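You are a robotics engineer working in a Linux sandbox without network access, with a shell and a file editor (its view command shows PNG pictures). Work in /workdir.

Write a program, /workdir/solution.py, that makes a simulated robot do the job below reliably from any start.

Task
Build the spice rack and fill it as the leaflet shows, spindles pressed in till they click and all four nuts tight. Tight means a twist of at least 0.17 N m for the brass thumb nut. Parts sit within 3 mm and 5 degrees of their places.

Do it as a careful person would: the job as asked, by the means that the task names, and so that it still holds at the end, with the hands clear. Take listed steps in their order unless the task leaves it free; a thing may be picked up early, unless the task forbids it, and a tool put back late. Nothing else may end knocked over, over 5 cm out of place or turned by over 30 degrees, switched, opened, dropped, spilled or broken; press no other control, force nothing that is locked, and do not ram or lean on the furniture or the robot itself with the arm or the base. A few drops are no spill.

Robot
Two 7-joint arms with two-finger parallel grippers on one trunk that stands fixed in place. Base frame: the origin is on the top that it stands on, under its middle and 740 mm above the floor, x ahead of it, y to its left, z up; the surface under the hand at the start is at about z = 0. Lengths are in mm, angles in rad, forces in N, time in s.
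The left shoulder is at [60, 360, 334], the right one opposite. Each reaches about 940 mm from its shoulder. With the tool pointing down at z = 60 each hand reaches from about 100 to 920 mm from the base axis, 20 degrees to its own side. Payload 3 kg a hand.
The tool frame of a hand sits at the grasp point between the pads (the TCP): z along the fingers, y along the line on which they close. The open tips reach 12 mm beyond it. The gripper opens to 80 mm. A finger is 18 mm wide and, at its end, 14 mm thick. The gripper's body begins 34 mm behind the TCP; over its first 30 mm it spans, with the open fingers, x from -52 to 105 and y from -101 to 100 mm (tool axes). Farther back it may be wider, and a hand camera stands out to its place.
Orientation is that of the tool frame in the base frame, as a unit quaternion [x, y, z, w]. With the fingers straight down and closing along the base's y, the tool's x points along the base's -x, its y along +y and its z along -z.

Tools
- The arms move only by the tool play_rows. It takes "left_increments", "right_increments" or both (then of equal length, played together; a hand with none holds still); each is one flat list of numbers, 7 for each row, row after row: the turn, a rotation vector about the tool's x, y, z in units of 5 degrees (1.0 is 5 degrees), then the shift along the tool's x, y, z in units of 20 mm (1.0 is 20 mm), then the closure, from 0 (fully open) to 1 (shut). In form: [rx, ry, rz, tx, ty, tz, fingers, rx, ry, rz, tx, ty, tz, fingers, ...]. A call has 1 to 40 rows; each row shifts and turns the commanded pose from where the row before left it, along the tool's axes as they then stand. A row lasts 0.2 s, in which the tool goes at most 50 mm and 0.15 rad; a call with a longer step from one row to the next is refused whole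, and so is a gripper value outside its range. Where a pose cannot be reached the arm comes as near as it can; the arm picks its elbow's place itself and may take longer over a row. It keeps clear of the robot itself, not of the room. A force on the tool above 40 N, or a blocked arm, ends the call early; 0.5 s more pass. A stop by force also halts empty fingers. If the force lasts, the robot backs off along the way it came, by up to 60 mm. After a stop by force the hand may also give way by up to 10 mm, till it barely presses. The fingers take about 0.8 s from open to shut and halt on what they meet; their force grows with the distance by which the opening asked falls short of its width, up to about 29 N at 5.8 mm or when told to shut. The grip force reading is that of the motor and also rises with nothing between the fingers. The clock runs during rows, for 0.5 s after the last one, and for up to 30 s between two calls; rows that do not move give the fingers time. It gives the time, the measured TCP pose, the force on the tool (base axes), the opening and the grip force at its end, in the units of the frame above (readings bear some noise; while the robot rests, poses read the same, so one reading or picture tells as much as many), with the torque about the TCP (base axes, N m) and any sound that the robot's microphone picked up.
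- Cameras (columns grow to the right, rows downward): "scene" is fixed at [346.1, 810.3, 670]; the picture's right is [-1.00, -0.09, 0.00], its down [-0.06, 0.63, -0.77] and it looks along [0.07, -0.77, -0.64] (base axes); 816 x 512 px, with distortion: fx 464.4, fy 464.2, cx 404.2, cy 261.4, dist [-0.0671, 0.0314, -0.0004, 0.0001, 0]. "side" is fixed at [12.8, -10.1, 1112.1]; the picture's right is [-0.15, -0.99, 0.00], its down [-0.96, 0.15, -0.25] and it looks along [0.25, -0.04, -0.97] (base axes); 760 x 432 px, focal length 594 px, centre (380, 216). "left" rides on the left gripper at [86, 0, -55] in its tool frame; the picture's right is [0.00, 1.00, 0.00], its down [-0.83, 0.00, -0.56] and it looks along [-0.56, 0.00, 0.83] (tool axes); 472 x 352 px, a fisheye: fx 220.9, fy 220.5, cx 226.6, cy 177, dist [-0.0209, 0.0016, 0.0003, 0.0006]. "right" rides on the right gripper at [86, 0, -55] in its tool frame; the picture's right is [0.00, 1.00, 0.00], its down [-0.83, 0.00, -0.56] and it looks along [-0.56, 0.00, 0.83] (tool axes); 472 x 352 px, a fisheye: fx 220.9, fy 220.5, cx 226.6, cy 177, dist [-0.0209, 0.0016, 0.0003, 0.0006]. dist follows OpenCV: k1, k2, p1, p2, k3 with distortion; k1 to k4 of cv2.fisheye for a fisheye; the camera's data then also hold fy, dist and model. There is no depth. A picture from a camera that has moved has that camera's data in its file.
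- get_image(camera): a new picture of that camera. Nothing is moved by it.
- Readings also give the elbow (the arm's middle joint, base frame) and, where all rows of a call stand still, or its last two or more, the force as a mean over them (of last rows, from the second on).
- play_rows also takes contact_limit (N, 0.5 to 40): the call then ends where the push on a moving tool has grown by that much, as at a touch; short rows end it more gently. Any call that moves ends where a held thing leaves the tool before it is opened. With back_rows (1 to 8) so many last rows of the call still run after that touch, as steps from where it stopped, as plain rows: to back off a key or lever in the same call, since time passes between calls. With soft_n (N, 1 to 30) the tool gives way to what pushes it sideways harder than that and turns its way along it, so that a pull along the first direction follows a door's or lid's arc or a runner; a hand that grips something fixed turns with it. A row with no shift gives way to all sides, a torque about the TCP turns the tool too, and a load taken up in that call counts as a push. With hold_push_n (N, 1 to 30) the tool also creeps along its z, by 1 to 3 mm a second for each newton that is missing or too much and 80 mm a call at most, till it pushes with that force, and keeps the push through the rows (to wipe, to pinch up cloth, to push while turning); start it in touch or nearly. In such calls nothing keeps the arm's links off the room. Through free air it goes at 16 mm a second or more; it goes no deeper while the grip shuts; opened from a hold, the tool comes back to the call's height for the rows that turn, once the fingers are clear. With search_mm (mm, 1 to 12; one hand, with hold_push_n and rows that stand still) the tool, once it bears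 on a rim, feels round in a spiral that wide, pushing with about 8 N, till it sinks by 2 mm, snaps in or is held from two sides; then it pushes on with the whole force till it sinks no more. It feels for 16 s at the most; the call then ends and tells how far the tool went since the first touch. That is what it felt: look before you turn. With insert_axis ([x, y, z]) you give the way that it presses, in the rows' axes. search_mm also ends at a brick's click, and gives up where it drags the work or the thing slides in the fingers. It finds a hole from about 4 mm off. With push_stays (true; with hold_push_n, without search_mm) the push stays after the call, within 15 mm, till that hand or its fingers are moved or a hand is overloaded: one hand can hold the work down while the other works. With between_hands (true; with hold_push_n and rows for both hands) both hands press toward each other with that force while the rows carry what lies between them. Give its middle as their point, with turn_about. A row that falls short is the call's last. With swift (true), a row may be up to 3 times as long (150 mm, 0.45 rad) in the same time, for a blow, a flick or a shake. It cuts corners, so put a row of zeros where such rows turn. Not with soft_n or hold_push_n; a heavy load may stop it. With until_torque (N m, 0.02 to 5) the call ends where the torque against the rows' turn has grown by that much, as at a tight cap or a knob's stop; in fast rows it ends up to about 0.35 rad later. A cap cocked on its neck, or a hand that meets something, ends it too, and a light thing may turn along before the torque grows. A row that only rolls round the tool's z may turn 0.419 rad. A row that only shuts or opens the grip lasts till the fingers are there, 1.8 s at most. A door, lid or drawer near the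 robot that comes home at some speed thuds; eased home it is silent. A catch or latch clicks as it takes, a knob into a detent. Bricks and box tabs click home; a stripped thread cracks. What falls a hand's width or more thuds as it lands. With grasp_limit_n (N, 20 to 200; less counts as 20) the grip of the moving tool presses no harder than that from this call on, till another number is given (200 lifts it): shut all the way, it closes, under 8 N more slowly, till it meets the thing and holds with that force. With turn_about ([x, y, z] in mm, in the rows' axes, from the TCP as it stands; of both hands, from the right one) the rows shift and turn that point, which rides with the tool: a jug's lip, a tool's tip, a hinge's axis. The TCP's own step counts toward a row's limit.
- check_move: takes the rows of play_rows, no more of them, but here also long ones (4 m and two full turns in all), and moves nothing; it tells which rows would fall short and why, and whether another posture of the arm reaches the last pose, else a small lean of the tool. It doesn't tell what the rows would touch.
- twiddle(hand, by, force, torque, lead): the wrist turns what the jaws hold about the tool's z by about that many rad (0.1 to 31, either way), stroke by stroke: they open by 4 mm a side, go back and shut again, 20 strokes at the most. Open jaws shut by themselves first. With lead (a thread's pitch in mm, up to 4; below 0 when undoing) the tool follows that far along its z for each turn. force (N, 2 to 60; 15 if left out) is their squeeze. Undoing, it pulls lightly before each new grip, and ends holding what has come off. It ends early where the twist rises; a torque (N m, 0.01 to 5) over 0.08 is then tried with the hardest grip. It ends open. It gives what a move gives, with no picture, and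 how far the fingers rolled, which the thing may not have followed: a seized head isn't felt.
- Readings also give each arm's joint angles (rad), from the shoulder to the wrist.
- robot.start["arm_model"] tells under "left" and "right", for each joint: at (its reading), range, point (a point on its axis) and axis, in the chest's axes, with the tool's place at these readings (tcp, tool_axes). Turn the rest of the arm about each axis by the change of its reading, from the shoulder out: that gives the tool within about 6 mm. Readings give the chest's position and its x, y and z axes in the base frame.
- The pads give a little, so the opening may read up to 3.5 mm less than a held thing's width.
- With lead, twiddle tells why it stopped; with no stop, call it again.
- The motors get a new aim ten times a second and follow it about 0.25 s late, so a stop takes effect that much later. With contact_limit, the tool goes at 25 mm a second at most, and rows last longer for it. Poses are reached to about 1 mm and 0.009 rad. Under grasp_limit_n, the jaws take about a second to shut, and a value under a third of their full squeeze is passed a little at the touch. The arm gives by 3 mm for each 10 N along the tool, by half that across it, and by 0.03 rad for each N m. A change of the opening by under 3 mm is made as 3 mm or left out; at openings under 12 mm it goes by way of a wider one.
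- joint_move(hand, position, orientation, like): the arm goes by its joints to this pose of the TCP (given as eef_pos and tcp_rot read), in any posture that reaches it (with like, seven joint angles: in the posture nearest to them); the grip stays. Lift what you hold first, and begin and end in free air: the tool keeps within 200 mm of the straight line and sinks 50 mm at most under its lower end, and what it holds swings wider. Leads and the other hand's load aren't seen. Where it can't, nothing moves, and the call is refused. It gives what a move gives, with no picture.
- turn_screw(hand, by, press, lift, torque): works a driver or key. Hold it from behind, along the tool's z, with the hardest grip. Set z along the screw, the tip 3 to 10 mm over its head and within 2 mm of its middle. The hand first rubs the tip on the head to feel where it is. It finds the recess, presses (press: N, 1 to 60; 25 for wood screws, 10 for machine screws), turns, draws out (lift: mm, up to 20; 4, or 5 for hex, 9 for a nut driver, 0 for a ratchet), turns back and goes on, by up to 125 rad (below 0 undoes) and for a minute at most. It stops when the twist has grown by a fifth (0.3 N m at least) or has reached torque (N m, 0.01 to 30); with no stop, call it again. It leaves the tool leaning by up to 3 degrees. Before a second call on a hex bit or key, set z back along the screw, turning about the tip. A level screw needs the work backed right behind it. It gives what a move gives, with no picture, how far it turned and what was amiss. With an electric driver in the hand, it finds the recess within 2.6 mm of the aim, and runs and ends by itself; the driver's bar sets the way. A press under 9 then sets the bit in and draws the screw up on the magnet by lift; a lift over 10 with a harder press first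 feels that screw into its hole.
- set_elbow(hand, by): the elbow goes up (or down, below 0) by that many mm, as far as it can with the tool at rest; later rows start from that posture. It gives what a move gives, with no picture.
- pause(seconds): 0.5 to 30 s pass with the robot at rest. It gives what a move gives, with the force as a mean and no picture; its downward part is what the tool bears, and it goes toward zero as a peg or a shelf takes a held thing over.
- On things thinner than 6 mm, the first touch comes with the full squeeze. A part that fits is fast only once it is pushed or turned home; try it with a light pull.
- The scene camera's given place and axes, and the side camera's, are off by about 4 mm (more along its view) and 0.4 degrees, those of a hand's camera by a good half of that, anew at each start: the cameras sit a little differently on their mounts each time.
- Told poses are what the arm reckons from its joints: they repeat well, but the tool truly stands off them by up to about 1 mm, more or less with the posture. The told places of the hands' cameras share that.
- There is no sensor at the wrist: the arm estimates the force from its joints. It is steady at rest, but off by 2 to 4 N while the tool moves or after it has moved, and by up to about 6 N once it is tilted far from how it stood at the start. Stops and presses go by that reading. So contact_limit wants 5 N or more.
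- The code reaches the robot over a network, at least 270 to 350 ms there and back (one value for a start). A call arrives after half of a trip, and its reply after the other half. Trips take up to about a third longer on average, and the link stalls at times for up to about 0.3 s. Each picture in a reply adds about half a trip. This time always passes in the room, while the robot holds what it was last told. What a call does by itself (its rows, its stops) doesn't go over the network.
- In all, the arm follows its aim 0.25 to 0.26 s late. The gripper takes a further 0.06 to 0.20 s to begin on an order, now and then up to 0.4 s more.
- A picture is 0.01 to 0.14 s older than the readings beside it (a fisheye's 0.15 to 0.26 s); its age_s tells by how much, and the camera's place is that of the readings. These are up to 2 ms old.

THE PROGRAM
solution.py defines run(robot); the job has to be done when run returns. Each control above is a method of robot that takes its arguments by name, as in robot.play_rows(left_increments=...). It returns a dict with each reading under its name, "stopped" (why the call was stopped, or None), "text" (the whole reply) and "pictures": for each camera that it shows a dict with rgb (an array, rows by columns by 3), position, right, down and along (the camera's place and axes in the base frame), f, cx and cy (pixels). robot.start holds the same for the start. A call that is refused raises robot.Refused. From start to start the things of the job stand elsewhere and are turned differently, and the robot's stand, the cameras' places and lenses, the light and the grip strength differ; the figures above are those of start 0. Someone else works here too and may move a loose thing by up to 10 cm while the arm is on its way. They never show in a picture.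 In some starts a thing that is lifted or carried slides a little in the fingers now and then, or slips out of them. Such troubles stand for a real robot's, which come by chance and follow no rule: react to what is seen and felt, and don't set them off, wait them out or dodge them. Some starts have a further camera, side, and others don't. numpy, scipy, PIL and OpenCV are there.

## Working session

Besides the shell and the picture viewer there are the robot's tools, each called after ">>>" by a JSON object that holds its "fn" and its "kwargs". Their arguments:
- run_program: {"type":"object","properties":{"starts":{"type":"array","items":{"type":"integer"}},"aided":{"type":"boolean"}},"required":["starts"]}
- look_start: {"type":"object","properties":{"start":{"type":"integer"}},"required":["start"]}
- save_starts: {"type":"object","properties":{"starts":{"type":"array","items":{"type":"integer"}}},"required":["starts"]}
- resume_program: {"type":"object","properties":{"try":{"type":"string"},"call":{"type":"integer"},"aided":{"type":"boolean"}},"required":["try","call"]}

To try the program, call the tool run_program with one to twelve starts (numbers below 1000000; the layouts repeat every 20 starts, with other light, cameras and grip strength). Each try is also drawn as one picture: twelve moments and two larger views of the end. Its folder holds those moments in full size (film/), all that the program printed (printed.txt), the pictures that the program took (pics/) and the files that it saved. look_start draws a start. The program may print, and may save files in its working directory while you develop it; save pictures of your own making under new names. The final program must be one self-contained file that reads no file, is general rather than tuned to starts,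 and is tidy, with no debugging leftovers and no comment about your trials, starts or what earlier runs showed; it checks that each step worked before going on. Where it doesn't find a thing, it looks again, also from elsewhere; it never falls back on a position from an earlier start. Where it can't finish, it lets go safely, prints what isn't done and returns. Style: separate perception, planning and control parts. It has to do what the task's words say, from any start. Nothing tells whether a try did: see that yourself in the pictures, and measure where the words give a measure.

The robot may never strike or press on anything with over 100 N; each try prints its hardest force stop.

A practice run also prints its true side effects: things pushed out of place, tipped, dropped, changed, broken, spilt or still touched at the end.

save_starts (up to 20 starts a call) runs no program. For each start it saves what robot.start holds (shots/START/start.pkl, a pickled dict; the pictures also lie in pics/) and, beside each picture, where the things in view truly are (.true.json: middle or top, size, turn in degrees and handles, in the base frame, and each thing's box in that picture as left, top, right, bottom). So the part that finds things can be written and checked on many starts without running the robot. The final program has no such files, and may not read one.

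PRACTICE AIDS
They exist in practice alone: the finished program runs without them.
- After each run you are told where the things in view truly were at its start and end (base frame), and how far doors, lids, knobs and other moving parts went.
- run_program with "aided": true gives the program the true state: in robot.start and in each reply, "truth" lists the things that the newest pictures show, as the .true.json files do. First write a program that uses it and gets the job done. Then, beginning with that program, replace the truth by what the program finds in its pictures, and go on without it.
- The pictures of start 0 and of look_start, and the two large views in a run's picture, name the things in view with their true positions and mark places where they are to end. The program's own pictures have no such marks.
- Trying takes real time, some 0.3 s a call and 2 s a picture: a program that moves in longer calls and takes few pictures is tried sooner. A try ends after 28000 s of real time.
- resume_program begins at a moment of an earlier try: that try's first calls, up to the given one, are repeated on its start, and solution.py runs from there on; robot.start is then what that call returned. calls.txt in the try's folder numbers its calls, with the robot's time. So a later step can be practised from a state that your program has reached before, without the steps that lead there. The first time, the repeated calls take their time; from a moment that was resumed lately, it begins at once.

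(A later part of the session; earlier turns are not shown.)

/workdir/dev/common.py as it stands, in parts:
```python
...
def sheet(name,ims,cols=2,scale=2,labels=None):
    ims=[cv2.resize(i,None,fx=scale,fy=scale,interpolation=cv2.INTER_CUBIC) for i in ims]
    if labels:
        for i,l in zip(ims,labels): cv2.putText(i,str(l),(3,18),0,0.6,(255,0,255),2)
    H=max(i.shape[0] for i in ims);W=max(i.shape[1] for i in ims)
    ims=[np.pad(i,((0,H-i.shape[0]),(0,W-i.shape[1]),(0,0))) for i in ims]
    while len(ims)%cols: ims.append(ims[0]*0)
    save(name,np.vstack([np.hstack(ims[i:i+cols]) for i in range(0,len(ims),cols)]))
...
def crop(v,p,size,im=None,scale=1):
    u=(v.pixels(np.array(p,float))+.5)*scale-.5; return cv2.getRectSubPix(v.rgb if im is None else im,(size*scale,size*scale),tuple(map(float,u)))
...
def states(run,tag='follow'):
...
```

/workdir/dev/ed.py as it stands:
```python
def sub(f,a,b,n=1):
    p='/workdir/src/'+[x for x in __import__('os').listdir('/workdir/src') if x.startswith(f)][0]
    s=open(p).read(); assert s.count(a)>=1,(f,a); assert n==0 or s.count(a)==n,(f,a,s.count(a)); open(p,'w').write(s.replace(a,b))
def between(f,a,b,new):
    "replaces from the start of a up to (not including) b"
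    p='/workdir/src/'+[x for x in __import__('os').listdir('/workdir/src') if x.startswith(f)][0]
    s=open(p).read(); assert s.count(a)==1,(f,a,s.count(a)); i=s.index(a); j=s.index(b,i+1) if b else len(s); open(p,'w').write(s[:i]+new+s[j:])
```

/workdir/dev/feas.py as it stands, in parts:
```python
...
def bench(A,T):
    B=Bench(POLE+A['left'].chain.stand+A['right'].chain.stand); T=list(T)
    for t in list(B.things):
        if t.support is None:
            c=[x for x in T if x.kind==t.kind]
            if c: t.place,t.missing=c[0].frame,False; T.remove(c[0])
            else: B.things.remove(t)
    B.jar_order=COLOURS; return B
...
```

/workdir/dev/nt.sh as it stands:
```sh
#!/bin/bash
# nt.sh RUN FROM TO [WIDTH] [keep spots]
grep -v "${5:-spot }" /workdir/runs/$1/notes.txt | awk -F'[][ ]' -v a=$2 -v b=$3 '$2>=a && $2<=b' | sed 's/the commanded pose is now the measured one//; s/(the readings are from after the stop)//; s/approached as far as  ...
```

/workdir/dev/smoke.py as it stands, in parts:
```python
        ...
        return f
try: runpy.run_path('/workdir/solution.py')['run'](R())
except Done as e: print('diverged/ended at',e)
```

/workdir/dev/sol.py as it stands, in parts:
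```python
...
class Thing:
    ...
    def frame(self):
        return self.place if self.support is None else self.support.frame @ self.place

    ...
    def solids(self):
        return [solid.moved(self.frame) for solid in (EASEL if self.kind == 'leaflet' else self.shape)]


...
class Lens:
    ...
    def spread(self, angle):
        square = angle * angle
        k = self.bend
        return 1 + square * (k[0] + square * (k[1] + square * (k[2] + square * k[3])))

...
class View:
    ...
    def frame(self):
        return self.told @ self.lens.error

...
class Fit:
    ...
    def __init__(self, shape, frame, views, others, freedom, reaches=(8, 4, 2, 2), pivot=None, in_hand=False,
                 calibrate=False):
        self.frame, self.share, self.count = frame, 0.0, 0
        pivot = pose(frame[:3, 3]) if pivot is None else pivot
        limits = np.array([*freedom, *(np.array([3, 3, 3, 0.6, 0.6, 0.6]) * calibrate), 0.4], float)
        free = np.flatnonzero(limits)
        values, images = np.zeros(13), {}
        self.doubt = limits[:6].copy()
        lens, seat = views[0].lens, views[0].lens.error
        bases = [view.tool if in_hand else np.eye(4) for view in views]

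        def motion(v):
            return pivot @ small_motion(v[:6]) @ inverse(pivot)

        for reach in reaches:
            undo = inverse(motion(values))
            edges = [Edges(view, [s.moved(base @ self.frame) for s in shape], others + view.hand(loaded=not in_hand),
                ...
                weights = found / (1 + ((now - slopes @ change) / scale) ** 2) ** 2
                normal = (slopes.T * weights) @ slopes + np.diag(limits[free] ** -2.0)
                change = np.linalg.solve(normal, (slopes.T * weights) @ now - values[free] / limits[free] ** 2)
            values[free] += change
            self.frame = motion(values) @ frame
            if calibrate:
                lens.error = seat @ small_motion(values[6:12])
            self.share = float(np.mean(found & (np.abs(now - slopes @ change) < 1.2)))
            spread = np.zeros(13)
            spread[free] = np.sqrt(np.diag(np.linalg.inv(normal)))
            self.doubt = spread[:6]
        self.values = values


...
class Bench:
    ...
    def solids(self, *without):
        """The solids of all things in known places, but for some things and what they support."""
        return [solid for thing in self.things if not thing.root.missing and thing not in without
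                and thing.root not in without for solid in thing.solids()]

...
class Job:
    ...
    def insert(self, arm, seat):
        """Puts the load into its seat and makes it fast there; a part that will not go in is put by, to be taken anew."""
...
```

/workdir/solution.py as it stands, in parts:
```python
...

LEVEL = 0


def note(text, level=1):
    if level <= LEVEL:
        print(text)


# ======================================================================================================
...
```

```bash
cd /workdir/dev && cat > v5.py <<'E'
from common import *
import sol,sys
from sol import *
ims=[];lab=[]
for run,c in (('045_start167',137),('045_start168',422),('045_start173',317),('045_start182',460)):
    S=[(call,vs,t.frame.copy()) for call,B,vs,t,A in states(run) if t is not None and t.kind=='nut' and c-8<call<c+12]
    for call,vs,f in S[:2]:
        v=vs[-1]; ims.append(crop(v,f[:3,3],220)); lab.append(f'{run[-3:]} {call}')
sheet('o.png',ims,4,1.3,lab)
E
OMP_NUM_THREADS=1 python3 v5.py; cd ..; dev/nt.sh 045_start179 495 730 | grep -v "twiddle\|load z\|hole" | cut -c1-150
```

```text
[501 1123s] grip 20.5 miss [ 0.2 -0.5 0.1]
[505 1130s] joint_move: heard: thud | stopped (left hand): the held thing left the tool; 
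[506 1131s] SETBACK the left arm did not get there: stopped (left hand): the held thing left the tool; 
[532 1172s] areas [(0, 51, 231), (1, 10, 248), (2, -22, 243), (3, -38, 243)]
[532 1172s] nut by left cost 8.1 stance 1 tilt 0.5>1.1 x -6
[541 1213s] areas [(0, 10, 854), (0, 10, 856), (1, 63, 884), (1, 10, 847), (2, -26, 908), (2, 5, 852), (3, -79, 863), (3, 10, 864), (1, 10, 836)]
[541 1213s] SETBACK the way down is not as planned
[541 1213s] nut by left cost 7.4 stance 2 tilt 0.8>0.8 x -6
[546 1248s] SETBACK the way down is not as planned
[546 1248s] nut by left cost 9.0 stance 2 tilt 0.3>1.3 x 5
[557 1295s] grip 22.7 miss [ 0. -0.3 -0.3]
[559 1299s] play_rows: stopped in row 5 (left hand): the held thing left the tool; 
[559 1299s] SETBACK the left arm did not get there: stopped in row 5 (left hand): the held thing left the tool; 
[586 1341s] areas [(0, -81, 252), (1, -3, 270), (1, -81, 273), (2, -78, 274), (3, -171, 262)]
[586 1341s] nut by left cost 7.0 stance 2 tilt 0.8>0.8 x -6
[594 1378s] areas [(0, -78, 807), (0, -78, 808), (1, -35, 812), (1, -74, 839), (2, -168, 853), (2, -72, 841), (3, -168, 824), (3, -78, 822), (2, -78, 
[594 1378s] SETBACK the way down is not as planned
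[594 1378s] nut by left cost 8.1 stance 2 tilt 0.5>1.1 x -6
[600 1410s] areas [(0, -168, 691), (0, -168, 692), (1, -176, 753), (1, -168, 781), (2, -177, 726), (2, -168, 755), (3, 101, 683), (3, -168, 681), (2, 
[600 1410s] SETBACK the way down is not as planned
[600 1410s] nut by left cost 9.2 stance 1 tilt 0.3>1.3 x 5
[609 1453s] grip 19.4 miss [ 0.1 -0.3 -0.1]
[619 1473s] down [0. 0.6 7.4]
[620 1474s] pressed [0.1 0.6 7.4]
[621 1492s] play_rows: the left tool went since the first touch: [0.6, -0.1, -0.3]
[621 1492s] felt [-0. -0.3 6.9]
[623 1495s] nut by right cost 0.1 stance 0 tilt 0.0>0.0 x 0
[638 1583s] nut 16.0 [ 1.3 -1.8 -0.8]
[640 1645s] nut 15.9 [ 0.4 -1.7 0.1]
[642 1682s] nut 5.7 [ 0.4 0.5 -0.3]
[645 1696s] nut by right cost 2.9 stance 0 tilt 0.4>0.4 x 0 to [180. -20.]
[658 1734s] grip 20.5 miss [-0.6 0. -0.4]
[669 1756s] down [ 0.6 0.4 -0.1]
[671 1759s] nut by left cost 0.1 stance 0 tilt 0.0>0.0 x 0
[685 1791s] grip 20.5 miss [0.4 0.2 0.3]
[696 1812s] down [0.2 0.3 9.8]
[697 1813s] pressed [0.2 0.4 5.7]
[699 1875s] nut 16.0 [-1.2 1.8 0. ]
[701 1936s] nut 16.0 [0.1 2.2 2. ]
[703 1972s] nut 5.7 [-0.3 1.4 1.2]
[706 1988s] nut by left cost 13.8 stance 0 tilt 1.0>1.0 x 6 to [ 540. -100.]
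[714 2012s] grip 20.5 miss [ 0.4 -0.1 -0.2]
[715 2013s] sidestep [26. 15.]
[717 2016s] SETBACK the nut cannot be set down as it is held
[728 2037s] down [ 0.6 -0.4 6.3]
[730 2040s] nut by left cost 0.1 stance 0 tilt 0.0>0.0 x 0
```

View /workdir/dev/o.png

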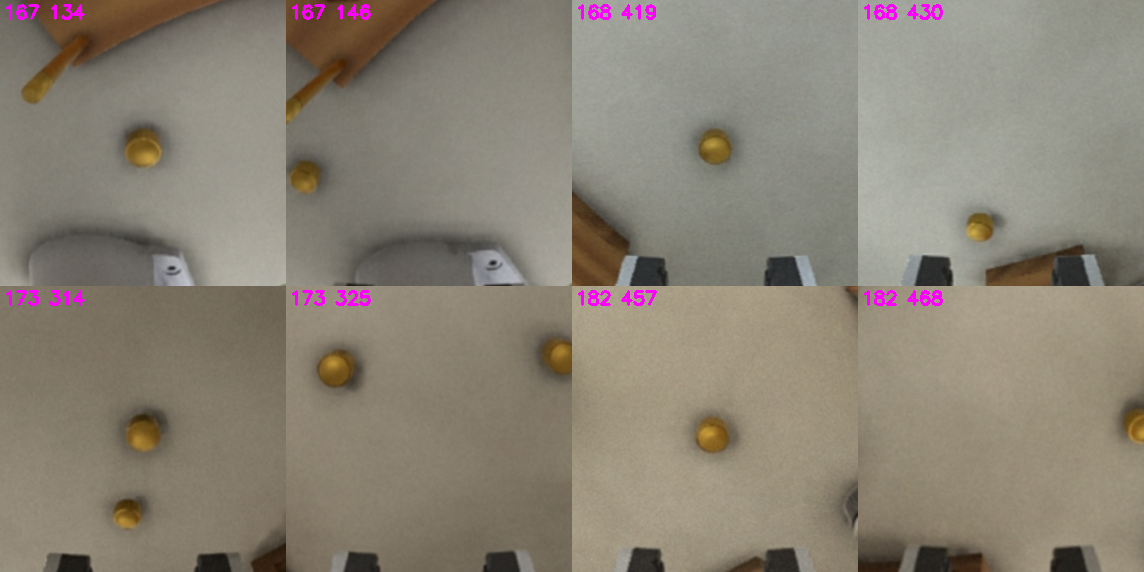

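```bash
cd /workdir && cat > dev/final.py <<'E'
import glob, re, ast, builtins
text = ''.join(open(f).read() for f in sorted(glob.glob('/workdir/src/*.py')))
head = '''
LEVEL = 0


def note(text, level=1):
    if level <= LEVEL:
        print(text)
'''
assert head in text
text = text.replace(head, '')
text = ''.join(l for l in text.splitlines(True) if not re.match(r'\s*note\(', l))
assert 'note' not in text and 'LEVEL' not in text
tree = ast.parse(text)
open('/workdir/solution.py', 'w').write(text)
loads = [n.id for n in ast.walk(tree) if isinstance(n, ast.Name) and isinstance(n.ctx, ast.Load)]
attrs = [n.attr for n in ast.walk(tree) if isinstance(n, ast.Attribute) and isinstance(n.ctx, ast.Load)]
for n in ast.walk(tree):
    if isinstance(n, (ast.FunctionDef, ast.ClassDef)) and n.name not in loads + attrs and not n.name.startswith('__'): print('unused def', n.name)
    if isinstance(n, ast.Attribute) and isinstance(n.ctx, ast.Store) and n.attr not in attrs: print('unused attr', n.attr, n.lineno)
    if isinstance(n, ast.FunctionDef):
        L = {m.id for m in ast.walk(n) if isinstance(m, ast.Name) and isinstance(m.ctx, ast.Load)}
        for m in ast.walk(n):
            if isinstance(m, ast.Name) and isinstance(m.ctx, ast.Store) and m.id not in L and m.id != '_': print('unused local', n.name, m.id)
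            if isinstance(m, ast.arg) and m.arg not in L and m.arg != 'self': print('unused arg', n.name, m.arg)
            if isinstance(m, ast.ExceptHandler) and m.name and m.name not in L: print('unused exc', n.name, m.name)
for n in tree.body:
    if isinstance(n, ast.Assign):
        for m in ast.walk(n):
            if isinstance(m, ast.Name) and isinstance(m.ctx, ast.Store) and m.id not in loads: print('unused global', m.id)
stores = {n.id for n in ast.walk(tree) if isinstance(n, ast.Name) and isinstance(n.ctx, ast.Store)} | {n.arg for n in ast.walk(tree) if isinstance(n, ast.arg)} | {n.name for n in ast.walk(tree) if isinstance(n, (ast.FunctionDef, ast.ClassDef, ast.ExceptHandler))} | {(a.asname or a.name) for n in ast.walk(tree) if isinstance(n, (ast.Import, ast.ImportFrom)) for a in n.names}
print('undefined', set(loads) - stores - set(dir(builtins)))
lines = text.splitlines()
print(len(lines), 'lines; over 130:', [(i + 1, len(l)) for i, l in enumerate(lines) if len(l) > 130], '; over 120:', sum(len(l) > 120 for l in lines))
E
python3 dev/final.py; sed -n 1,22p solution.py; grep -n "#" solution.py | grep -v "# ====" | cut -c1-120
```

```text
unused def run
unused attr doubt 523
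unused attr doubt 559
undefined set()
2606 lines; over 130: [(684, 134), (890, 131), (1363, 133), (1415, 139), (1492, 132), (1842, 134), (1885, 136)] ; over 120: 60
"""Builds the spice rack of the leaflet and fills it.

The file has five parts: geometry and the shapes of the parts, perception, planning, control, and the
job itself. Lengths are in mm, angles in rad, poses are 4 x 4 matrices in the robot's base frame.
"""
import itertools
from contextlib import contextmanager, suppress

import cv2
import numpy as np
from scipy.sparse.csgraph import dijkstra
from scipy.spatial.transform import Rotation


# ======================================================================================================
# Geometry
# ======================================================================================================

def pose(position=(0, 0, 0), rotation=None):
    result = np.eye(4)
    result[:3, 3] = position
    if rotation is not None:
16:# Geometry
135:# The parts: each frame has its origin under the part's middle, x along the part and z up
250:# Perception: cameras
417:# Perception: fitting the parts' outlines to pictures
564:# Perception: searching the table
985:# Planning: the arms' kinematics and bodies
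1148:# Planning: free space, postures and routes
1330:# Planning: grasps and transfers
1806:# Planning: travel and places to look from
1907:# Control
2064:# The job
2114:    # Getting about and looking
2212:    # Taking up and setting down
2361:    # Building
2474:    # The order of the work
```

```bash
cd /workdir && python3 - <<'E'
import sys; sys.path.insert(0,'/workdir/dev')
from ed import *
sub('c1',"        self.doubt = limits[:6].copy()\n","")
sub('c1',"""            spread = np.zeros(13)
            spread[free] = np.sqrt(np.diag(np.linalg.inv(normal)))
            self.doubt = spread[:6]
""","")
E
python3 -c "import black" 2>&1 | tail -1; awk 'length>120 && $0 !~ /^ *note\(/ {print substr(FILENAME,5,2) ":" FNR ":" $0}' src/*.py
```

```text
ModuleNotFoundError: No module named 'black'
c0:160:            return cv2.morphologyEx(ramp(warmth, 0.25, 0.55) * ramp(redness, 0.0, 0.08), cv2.MORPH_CLOSE, np.ones((3, 3)))
c1:32:                    add_line(a * half[first] * np.eye(3)[first] + b * half[second] * np.eye(3)[second], axis, half[axis])
c2:69:        """The likeliest poses of a shape on the table, each with a score up to 1; last comes the pose that it had before."""
c2:90:            inside = np.average([mean_over(*pair) for pair in zip(cores, maps)], 0, [core.sum() ** 0.5 for core in cores])
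c2:100:        """How plainly the views show a lying jar at each of the frames: its lid's colour, and its label's dark edges."""
c2:111:                seen = (sample(self.sight[view], pixels) > ranges) & (((view.eye - points) * normals).sum(-1) > 0.2 * ranges)
c2:124:                near = np.array([lid @ on_table(x * step, y * step, yaw) for x in range(-3, 4) for y in range(-3, 4) for yaw in yaws])
c2:142:                    score = np.mean([sample(maps[colour], cell[None, None])[0, 0] for colour, cell in zip(order, cells)])
c2:197:    spots = np.stack(np.meshgrid(*(np.arange(-half, half, step) for half in slab.half[:2]), slab.half[2]), -1) + slab.frame[:3, 3]
c2:248:        return thing.shape + marks + [s.moved(part.place) for part in self.things if part.support is thing for s in part.shape]
c2:252:        return Fit(self.outline(thing, frame), frame, views, self.fixed + self.solids(thing), freedom, reaches, **options)
c2:304:                offers = search.candidates([s.moved(stance) for s in self.outline(thing, stance)], 3, widest_yaw, before)
c2:310:                    if merit > 0.75 and (fit.share > least_share or fit.count < 15 or thing.kind in JARS and index != UPRIGHT):
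c2:317:            rivals = [frame for frame in rivals if np.linalg.norm(thing.shape[0].moved(frame).frame[:3, 3] - middle) < 30]
c2:326:            others = [solid for thing in self.things if not thing.root.missing for solid in thing.solids()[thing is support:]]
c2:330:                best, spindle.place, spindle.support, spindle.missing, spindle.fallen = score, place, support, False, True
c2:335:        groove = darkness(shelf_views, self.shelf.frame, side, np.multiply(side, (1, -1, 1)), self.fixed + self.solids(self.shelf))
c2:359:            fit = Fit(thing.shape, thing.frame, views, self.fixed + self.solids(thing), (6, 0.7, 0, 0, 0, 0.5), pivot=thing.frame)
c2:427:        """The jaws did not get a thing: its stance is then in doubt, or, if it was already, that it is on its support."""
d_:143:        fore, upper = (np.interp(np.linalg.norm(span, axis=-1, keepdims=True), lengths, np.unwrap(angle), np.nan, np.nan)
e_:77:        kinds = np.append(np.full(len(radii), LINK), np.select([hand[:, 2] > -30, hand[:, 0] > 40], [FINGER, CAMERA], BODY))
f_:37:    choices = [(height, tilt, 2 + abs(tilt - 0.8)) for tilt in TILTS[5:]] + [(lower_height, tilt, 3.5) for tilt in (1.57, 1.95, 2.3)]
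f_:56:        self.width, self.wide, self.loose, self.turns = width, width + spare, width + min(spare - 5, 22), np.array(turns)
f_:58:        choices = [(x, max(height, 1.5 + tips_below(t)), t, cost + 2.5 * abs(t)) for x, cost in offsets.items() for t in tilts]
f_:62:            inverse(stance) @ [on_table(x, 0, yaw + share * skew, z) @ DOWN @ turn(y=t) for (x, z, t, _), yaw, skew in choices]
f_:69:RAIL_HOLD = Hold(13.5, 19.3, spins(2), {0: 0, -25: 0.5, 25: 0.5, -50: 1.2, 50: 1.2, -85: 3.0, 85: 3.0, -110: 5.0, 110: 5.0}, 0.9)
f_:77:    'nut': Hold(NUT_HEIGHT, 20.6, spins(24), {0: 0}, 0.9, further=lying_grasps(10.5, 8, 7) + NUT_BY_THE_TIPS + NUT_BY_ITS_FOOT),
f_:87:                Hold(6.5, 12.8, spins(2), {0: 3, -20: 3.5, 20: 3.5}, 0.62, yaws=(0, np.pi), skews=(0.35, -0.35, 0.7, -0.7),
f_:89:    'back board': [Hold(13.5, 59.6, flips(60), {-50: 3, 50: 3, -75: 4, 75: 4, -100: 5, 100: 5}, 0.76, stance=STANCES['back board'][FLAT])],
f_:139:    """For each grasp, the easiest way down to a part that may stand in any of the poses; the first lift is preferred."""
f_:162:    """One arm takes a thing by one of a hold's grasps to a goal: its seat, or for the time being a spot on the table."""
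f_:165:        self.arm, self.thing, self.hold, self.start, self.end, self.goal, self.seat = arm, thing, hold, start, end, goal, seat
f_:166:        self.approach, self.grasp, self.cost = hold.approaches[index], hold.grasps[index], hold.costs[index] + start.cost + end.cost
f_:225:                usable = [(i, end) for i, end in zip(chosen, ends) if hold.costs[i] + end.cost < (best.cost if best else np.inf)]
f_:242:            spheres = np.vstack([spheres, [(*(85 * top + side * np.cross(top, (0, 0, 70)))[:2], 85, 18) for side in (-1, 0, 1)]])
f_:245:        frames = np.array([on_table(x, y, yaw) for yaw in yaws for x in range(160, 560, 20) for y in range(-400, 401, 20)])
f_:267:        costs += 2 * shortfall(gap_to_solids(*spheres, self.bench.solids(thing) + self.bench.fixed + list(shun)), 22, 110)
f_:303:        return [thing for thing in self.bench.loose() if gap_to_solids(spheres[None, :, :3], spheres[:, 3], thing.solids()) < 17]
f_:318:        """The transfer, unless it is hard to begin and a rough hold gets one of the things into the open more easily."""
f_:324:        """A first leg to a free spot from where the thing can be brought to the goal, if both cost less than the bound."""
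f_:338:        distances = {other: min(other.solids()[0].distance(place[:3, 3]) for place in places) for other in self.bench.loose()}
f_:339:        ways = [(goals[0], seat, None)] + [(goal, None, hold) for goal in goals[1:] for hold in [None, *rough_holds(things[0])]]
f_:344:                    best = self.aside(other, [*shun, *(cylinder(radius, (0, 50), None, *place[:2, 3]) for place in places)])
f_:423:        nuts = sorted((seat for seat in seats if seat.kind == 'nut'), key=lambda seat: self.effort(seat, self.bench.shelf.frame))
f_:438:        return transfer, min(steps, key=lambda step: sum(min(self.effort(seat, step @ shelf.frame), 10) for seat in seats))
f_:459:            return self.aside(thing, shun) or self.clearing([thing], self.free_spots(thing, thing.bearing, 2, shun), shun=shun)
f_:469:                rack = [Thing(seat.kind, seat.place, bench.shelf) for seat in seats[:[s.kind for s in seats].index(thing.kind)]]
f_:514:        """A pose beside the tool's that takes its load farther from the robot's own base; None if there is no need or way."""
f_:518:        rooms = gap_to_solids(load[:, :3] @ tools[:, :3, :3].transpose(0, 2, 1) + tools[:, None, :3, 3], load[:, 3], self.bench.fixed)
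f_:522:            usable &= reached & np.isfinite(space.strain(postures, hand)) & (space.hand_gaps(raised(tools, height), hand) > 8)
f_:561:        tools = [[on_table(*frame[:2, 3], heading, 160 + 60 * abs(tilt)) @ shift(x, y) @ DOWN @ turn(y=tilt)] for x, y, tilt in choices]
f_:565:        costs = strains + self._ease(space, rounds.reshape(-1, 7), hand).reshape(-1, 4).max(1) + np.abs(choices) @ (0.01, 0.01, 2)
f_:576:        hidden = [nearest_hit(eye, unit(target - eye)[None], space.things)[0] < np.linalg.norm(target - eye) - 30 for eye in eyes]
f_:578:                 + 0.15 * posture_distance(postures, arm.posture) + 1.5 * np.array(hidden) + np.where(reached, 0, np.inf))
g_:79:                if options and reply['stopped'] and not any(word in reply['stopped'] for word in ('held thing', 'blocked')):
h_:171:        if touched or thing.kind == 'spindle' and thing.stance != UPRIGHT and arm.line(raised(tool, -5), 1.2, contact_limit=6):
h_:185:        thing.place = shift(miss[0, 3], 0, miss[2, 3]) @ turn(y=rotation_vector(miss[:3, :3])[1]) @ inverse(transfer.grasp)
h_:209:        """Lets go of a rail that stands on its edge, and pushes it over with shut jaws so that its groove faces down."""
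h_:308:        """Puts the load into its seat and makes it fast there; a part that will not go in is put by, to be taken anew."""
h_:373:            stopped, angle = arm.twiddle(min(2 * np.pi * left / THREAD_LEAD + 6, 16.0), RUN_DOWN_TORQUE, lead=THREAD_LEAD)
```

```bash
cd /workdir && cat dev/smoke.py; grep -n "transpose(0, 2, 1) + " src/*.py | cut -c1-190; grep -c "fixed + self.solids(\|bench.fixed" src/*.py; grep -n "fixed" src/c2*.py src/f_*.py | cut -c1-175
```

```text
"ideal robot: moves exactly; pictures are replayed from a run as long as the calls match"
import sys,os,runpy,numpy as np
sys.path.insert(0,'/workdir/dev')
from common import log
st,it=log(sys.argv[1]); os.makedirs('/tmp/smoke',exist_ok=True); os.chdir('/tmp/smoke')
class Done(BaseException): pass
class R:
    start=st; i=0
    class Refused(Exception): pass
    def __getattr__(s,name):
        def f(**k):
            n,kk,r=it[R.i]; R.i+=1
            if n!=name or R.i>int(sys.argv[2]): raise Done(f'{R.i} {n} vs {name}')
            if isinstance(r,str): raise R.Refused(r)
            return r
        return f
try: runpy.run_path('/workdir/solution.py')['run'](R())
except Done as e: print('diverged/ended at',e)
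src/d_kinematics.py:96:        return links, hand[:, :3] @ tools[:, :3, :3].transpose(0, 2, 1) + tools[:, None, :3, 3]
src/e_planning.py:63:        centres = hand[:, :3] @ tools[:, :3, :3].transpose(0, 2, 1) + tools[:, None, :3, 3]
src/f_grasps.py:246:        centres = spheres[:, :3] @ frames[:, :3, :3].transpose(0, 2, 1) + frames[:, None, :3, 3]
src/f_grasps.py:293:        studs = studs @ frames[:, :3, :3].transpose(0, 2, 1) + frames[:, None, :3, 3]
src/f_grasps.py:518:        rooms = gap_to_solids(load[:, :3] @ tools[:, :3, :3].transpose(0, 2, 1) + tools[:, None, :3, 3], load[:, 3], self.bench.fixed)
src/a_geometry.py:0
src/b_parts.py:0
src/c0_cameras.py:0
src/c1_fit.py:0
src/c2_search.py:9
src/d_kinematics.py:0
src/e_planning.py:0
src/f_grasps.py:4
src/g_control.py:0
src/h_job.py:0
src/c2_search.py:18:    def __init__(self, views, fixed, area=WHOLE_TABLE):
src/c2_search.py:21:        self.sight = {view: view.sight(view.hand(4.0) + fixed, view.limbs) for view in views}
src/c2_search.py:221:    def __init__(self, fixed):
src/c2_search.py:222:        self.fixed, self.jar_order = fixed, None
src/c2_search.py:252:        return Fit(self.outline(thing, frame), frame, views, self.fixed + self.solids(thing), freedom, reaches, **options)
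src/c2_search.py:272:        return bare_share(views, thing.solids()[0], self.fixed + self.solids(thing))
src/c2_search.py:278:        search = Search(views, self.fixed)
src/c2_search.py:316:            middle, others = thing.solids()[0].frame[:3, 3], self.fixed + self.solids(thing)
src/c2_search.py:327:            score, place = loose_spindle(views, support, self.fixed + others)
src/c2_search.py:335:        groove = darkness(shelf_views, self.shelf.frame, side, np.multiply(side, (1, -1, 1)), self.fixed + self.solids(self.shelf))
src/c2_search.py:345:        return darkness(views, rail.frame, spots, np.add(spots, (20, 0, 0)), self.fixed + self.solids(rail))
src/c2_search.py:352:        dip = min(darkness(views[:1], footing, middle, margin, self.fixed + self.solids(rail)) for margin in margins)
src/c2_search.py:359:            fit = Fit(thing.shape, thing.frame, views, self.fixed + self.solids(thing), (6, 0.7, 0, 0, 0, 0.5), pivot=thing.frame)
src/c2_search.py:365:            hole = darkness(views, turned, np.multiply(rim, 0.15), rim, self.fixed + self.solids(thing))
src/c2_search.py:388:            search = Search(views, self.fixed, [(middle - reach, middle + reach) for middle in thing.place[:2, 3]])
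src/c2_search.py:402:        others = self.fixed + self.solids()
src/f_grasps.py:267:        costs += 2 * shortfall(gap_to_solids(*spheres, self.bench.solids(thing) + self.bench.fixed + list(shun)), 22, 110)
src/f_grasps.py:286:        return gap_to_solids(spheres[None, :, :3], spheres[:, 3], self.bench.solids(thing) + self.bench.fixed)[0] > 5
src/f_grasps.py:294:        costs += (2 * shortfall(gap_to_solids(studs, 145.0, bench.fixed + bench.leaflet.solids()), 0, 70)
src/f_grasps.py:518:        rooms = gap_to_solids(load[:, :3] @ tools[:, :3, :3].transpose(0, 2, 1) + tools[:, None, :3, 3], load[:, 3], self.bench.fixed)
```

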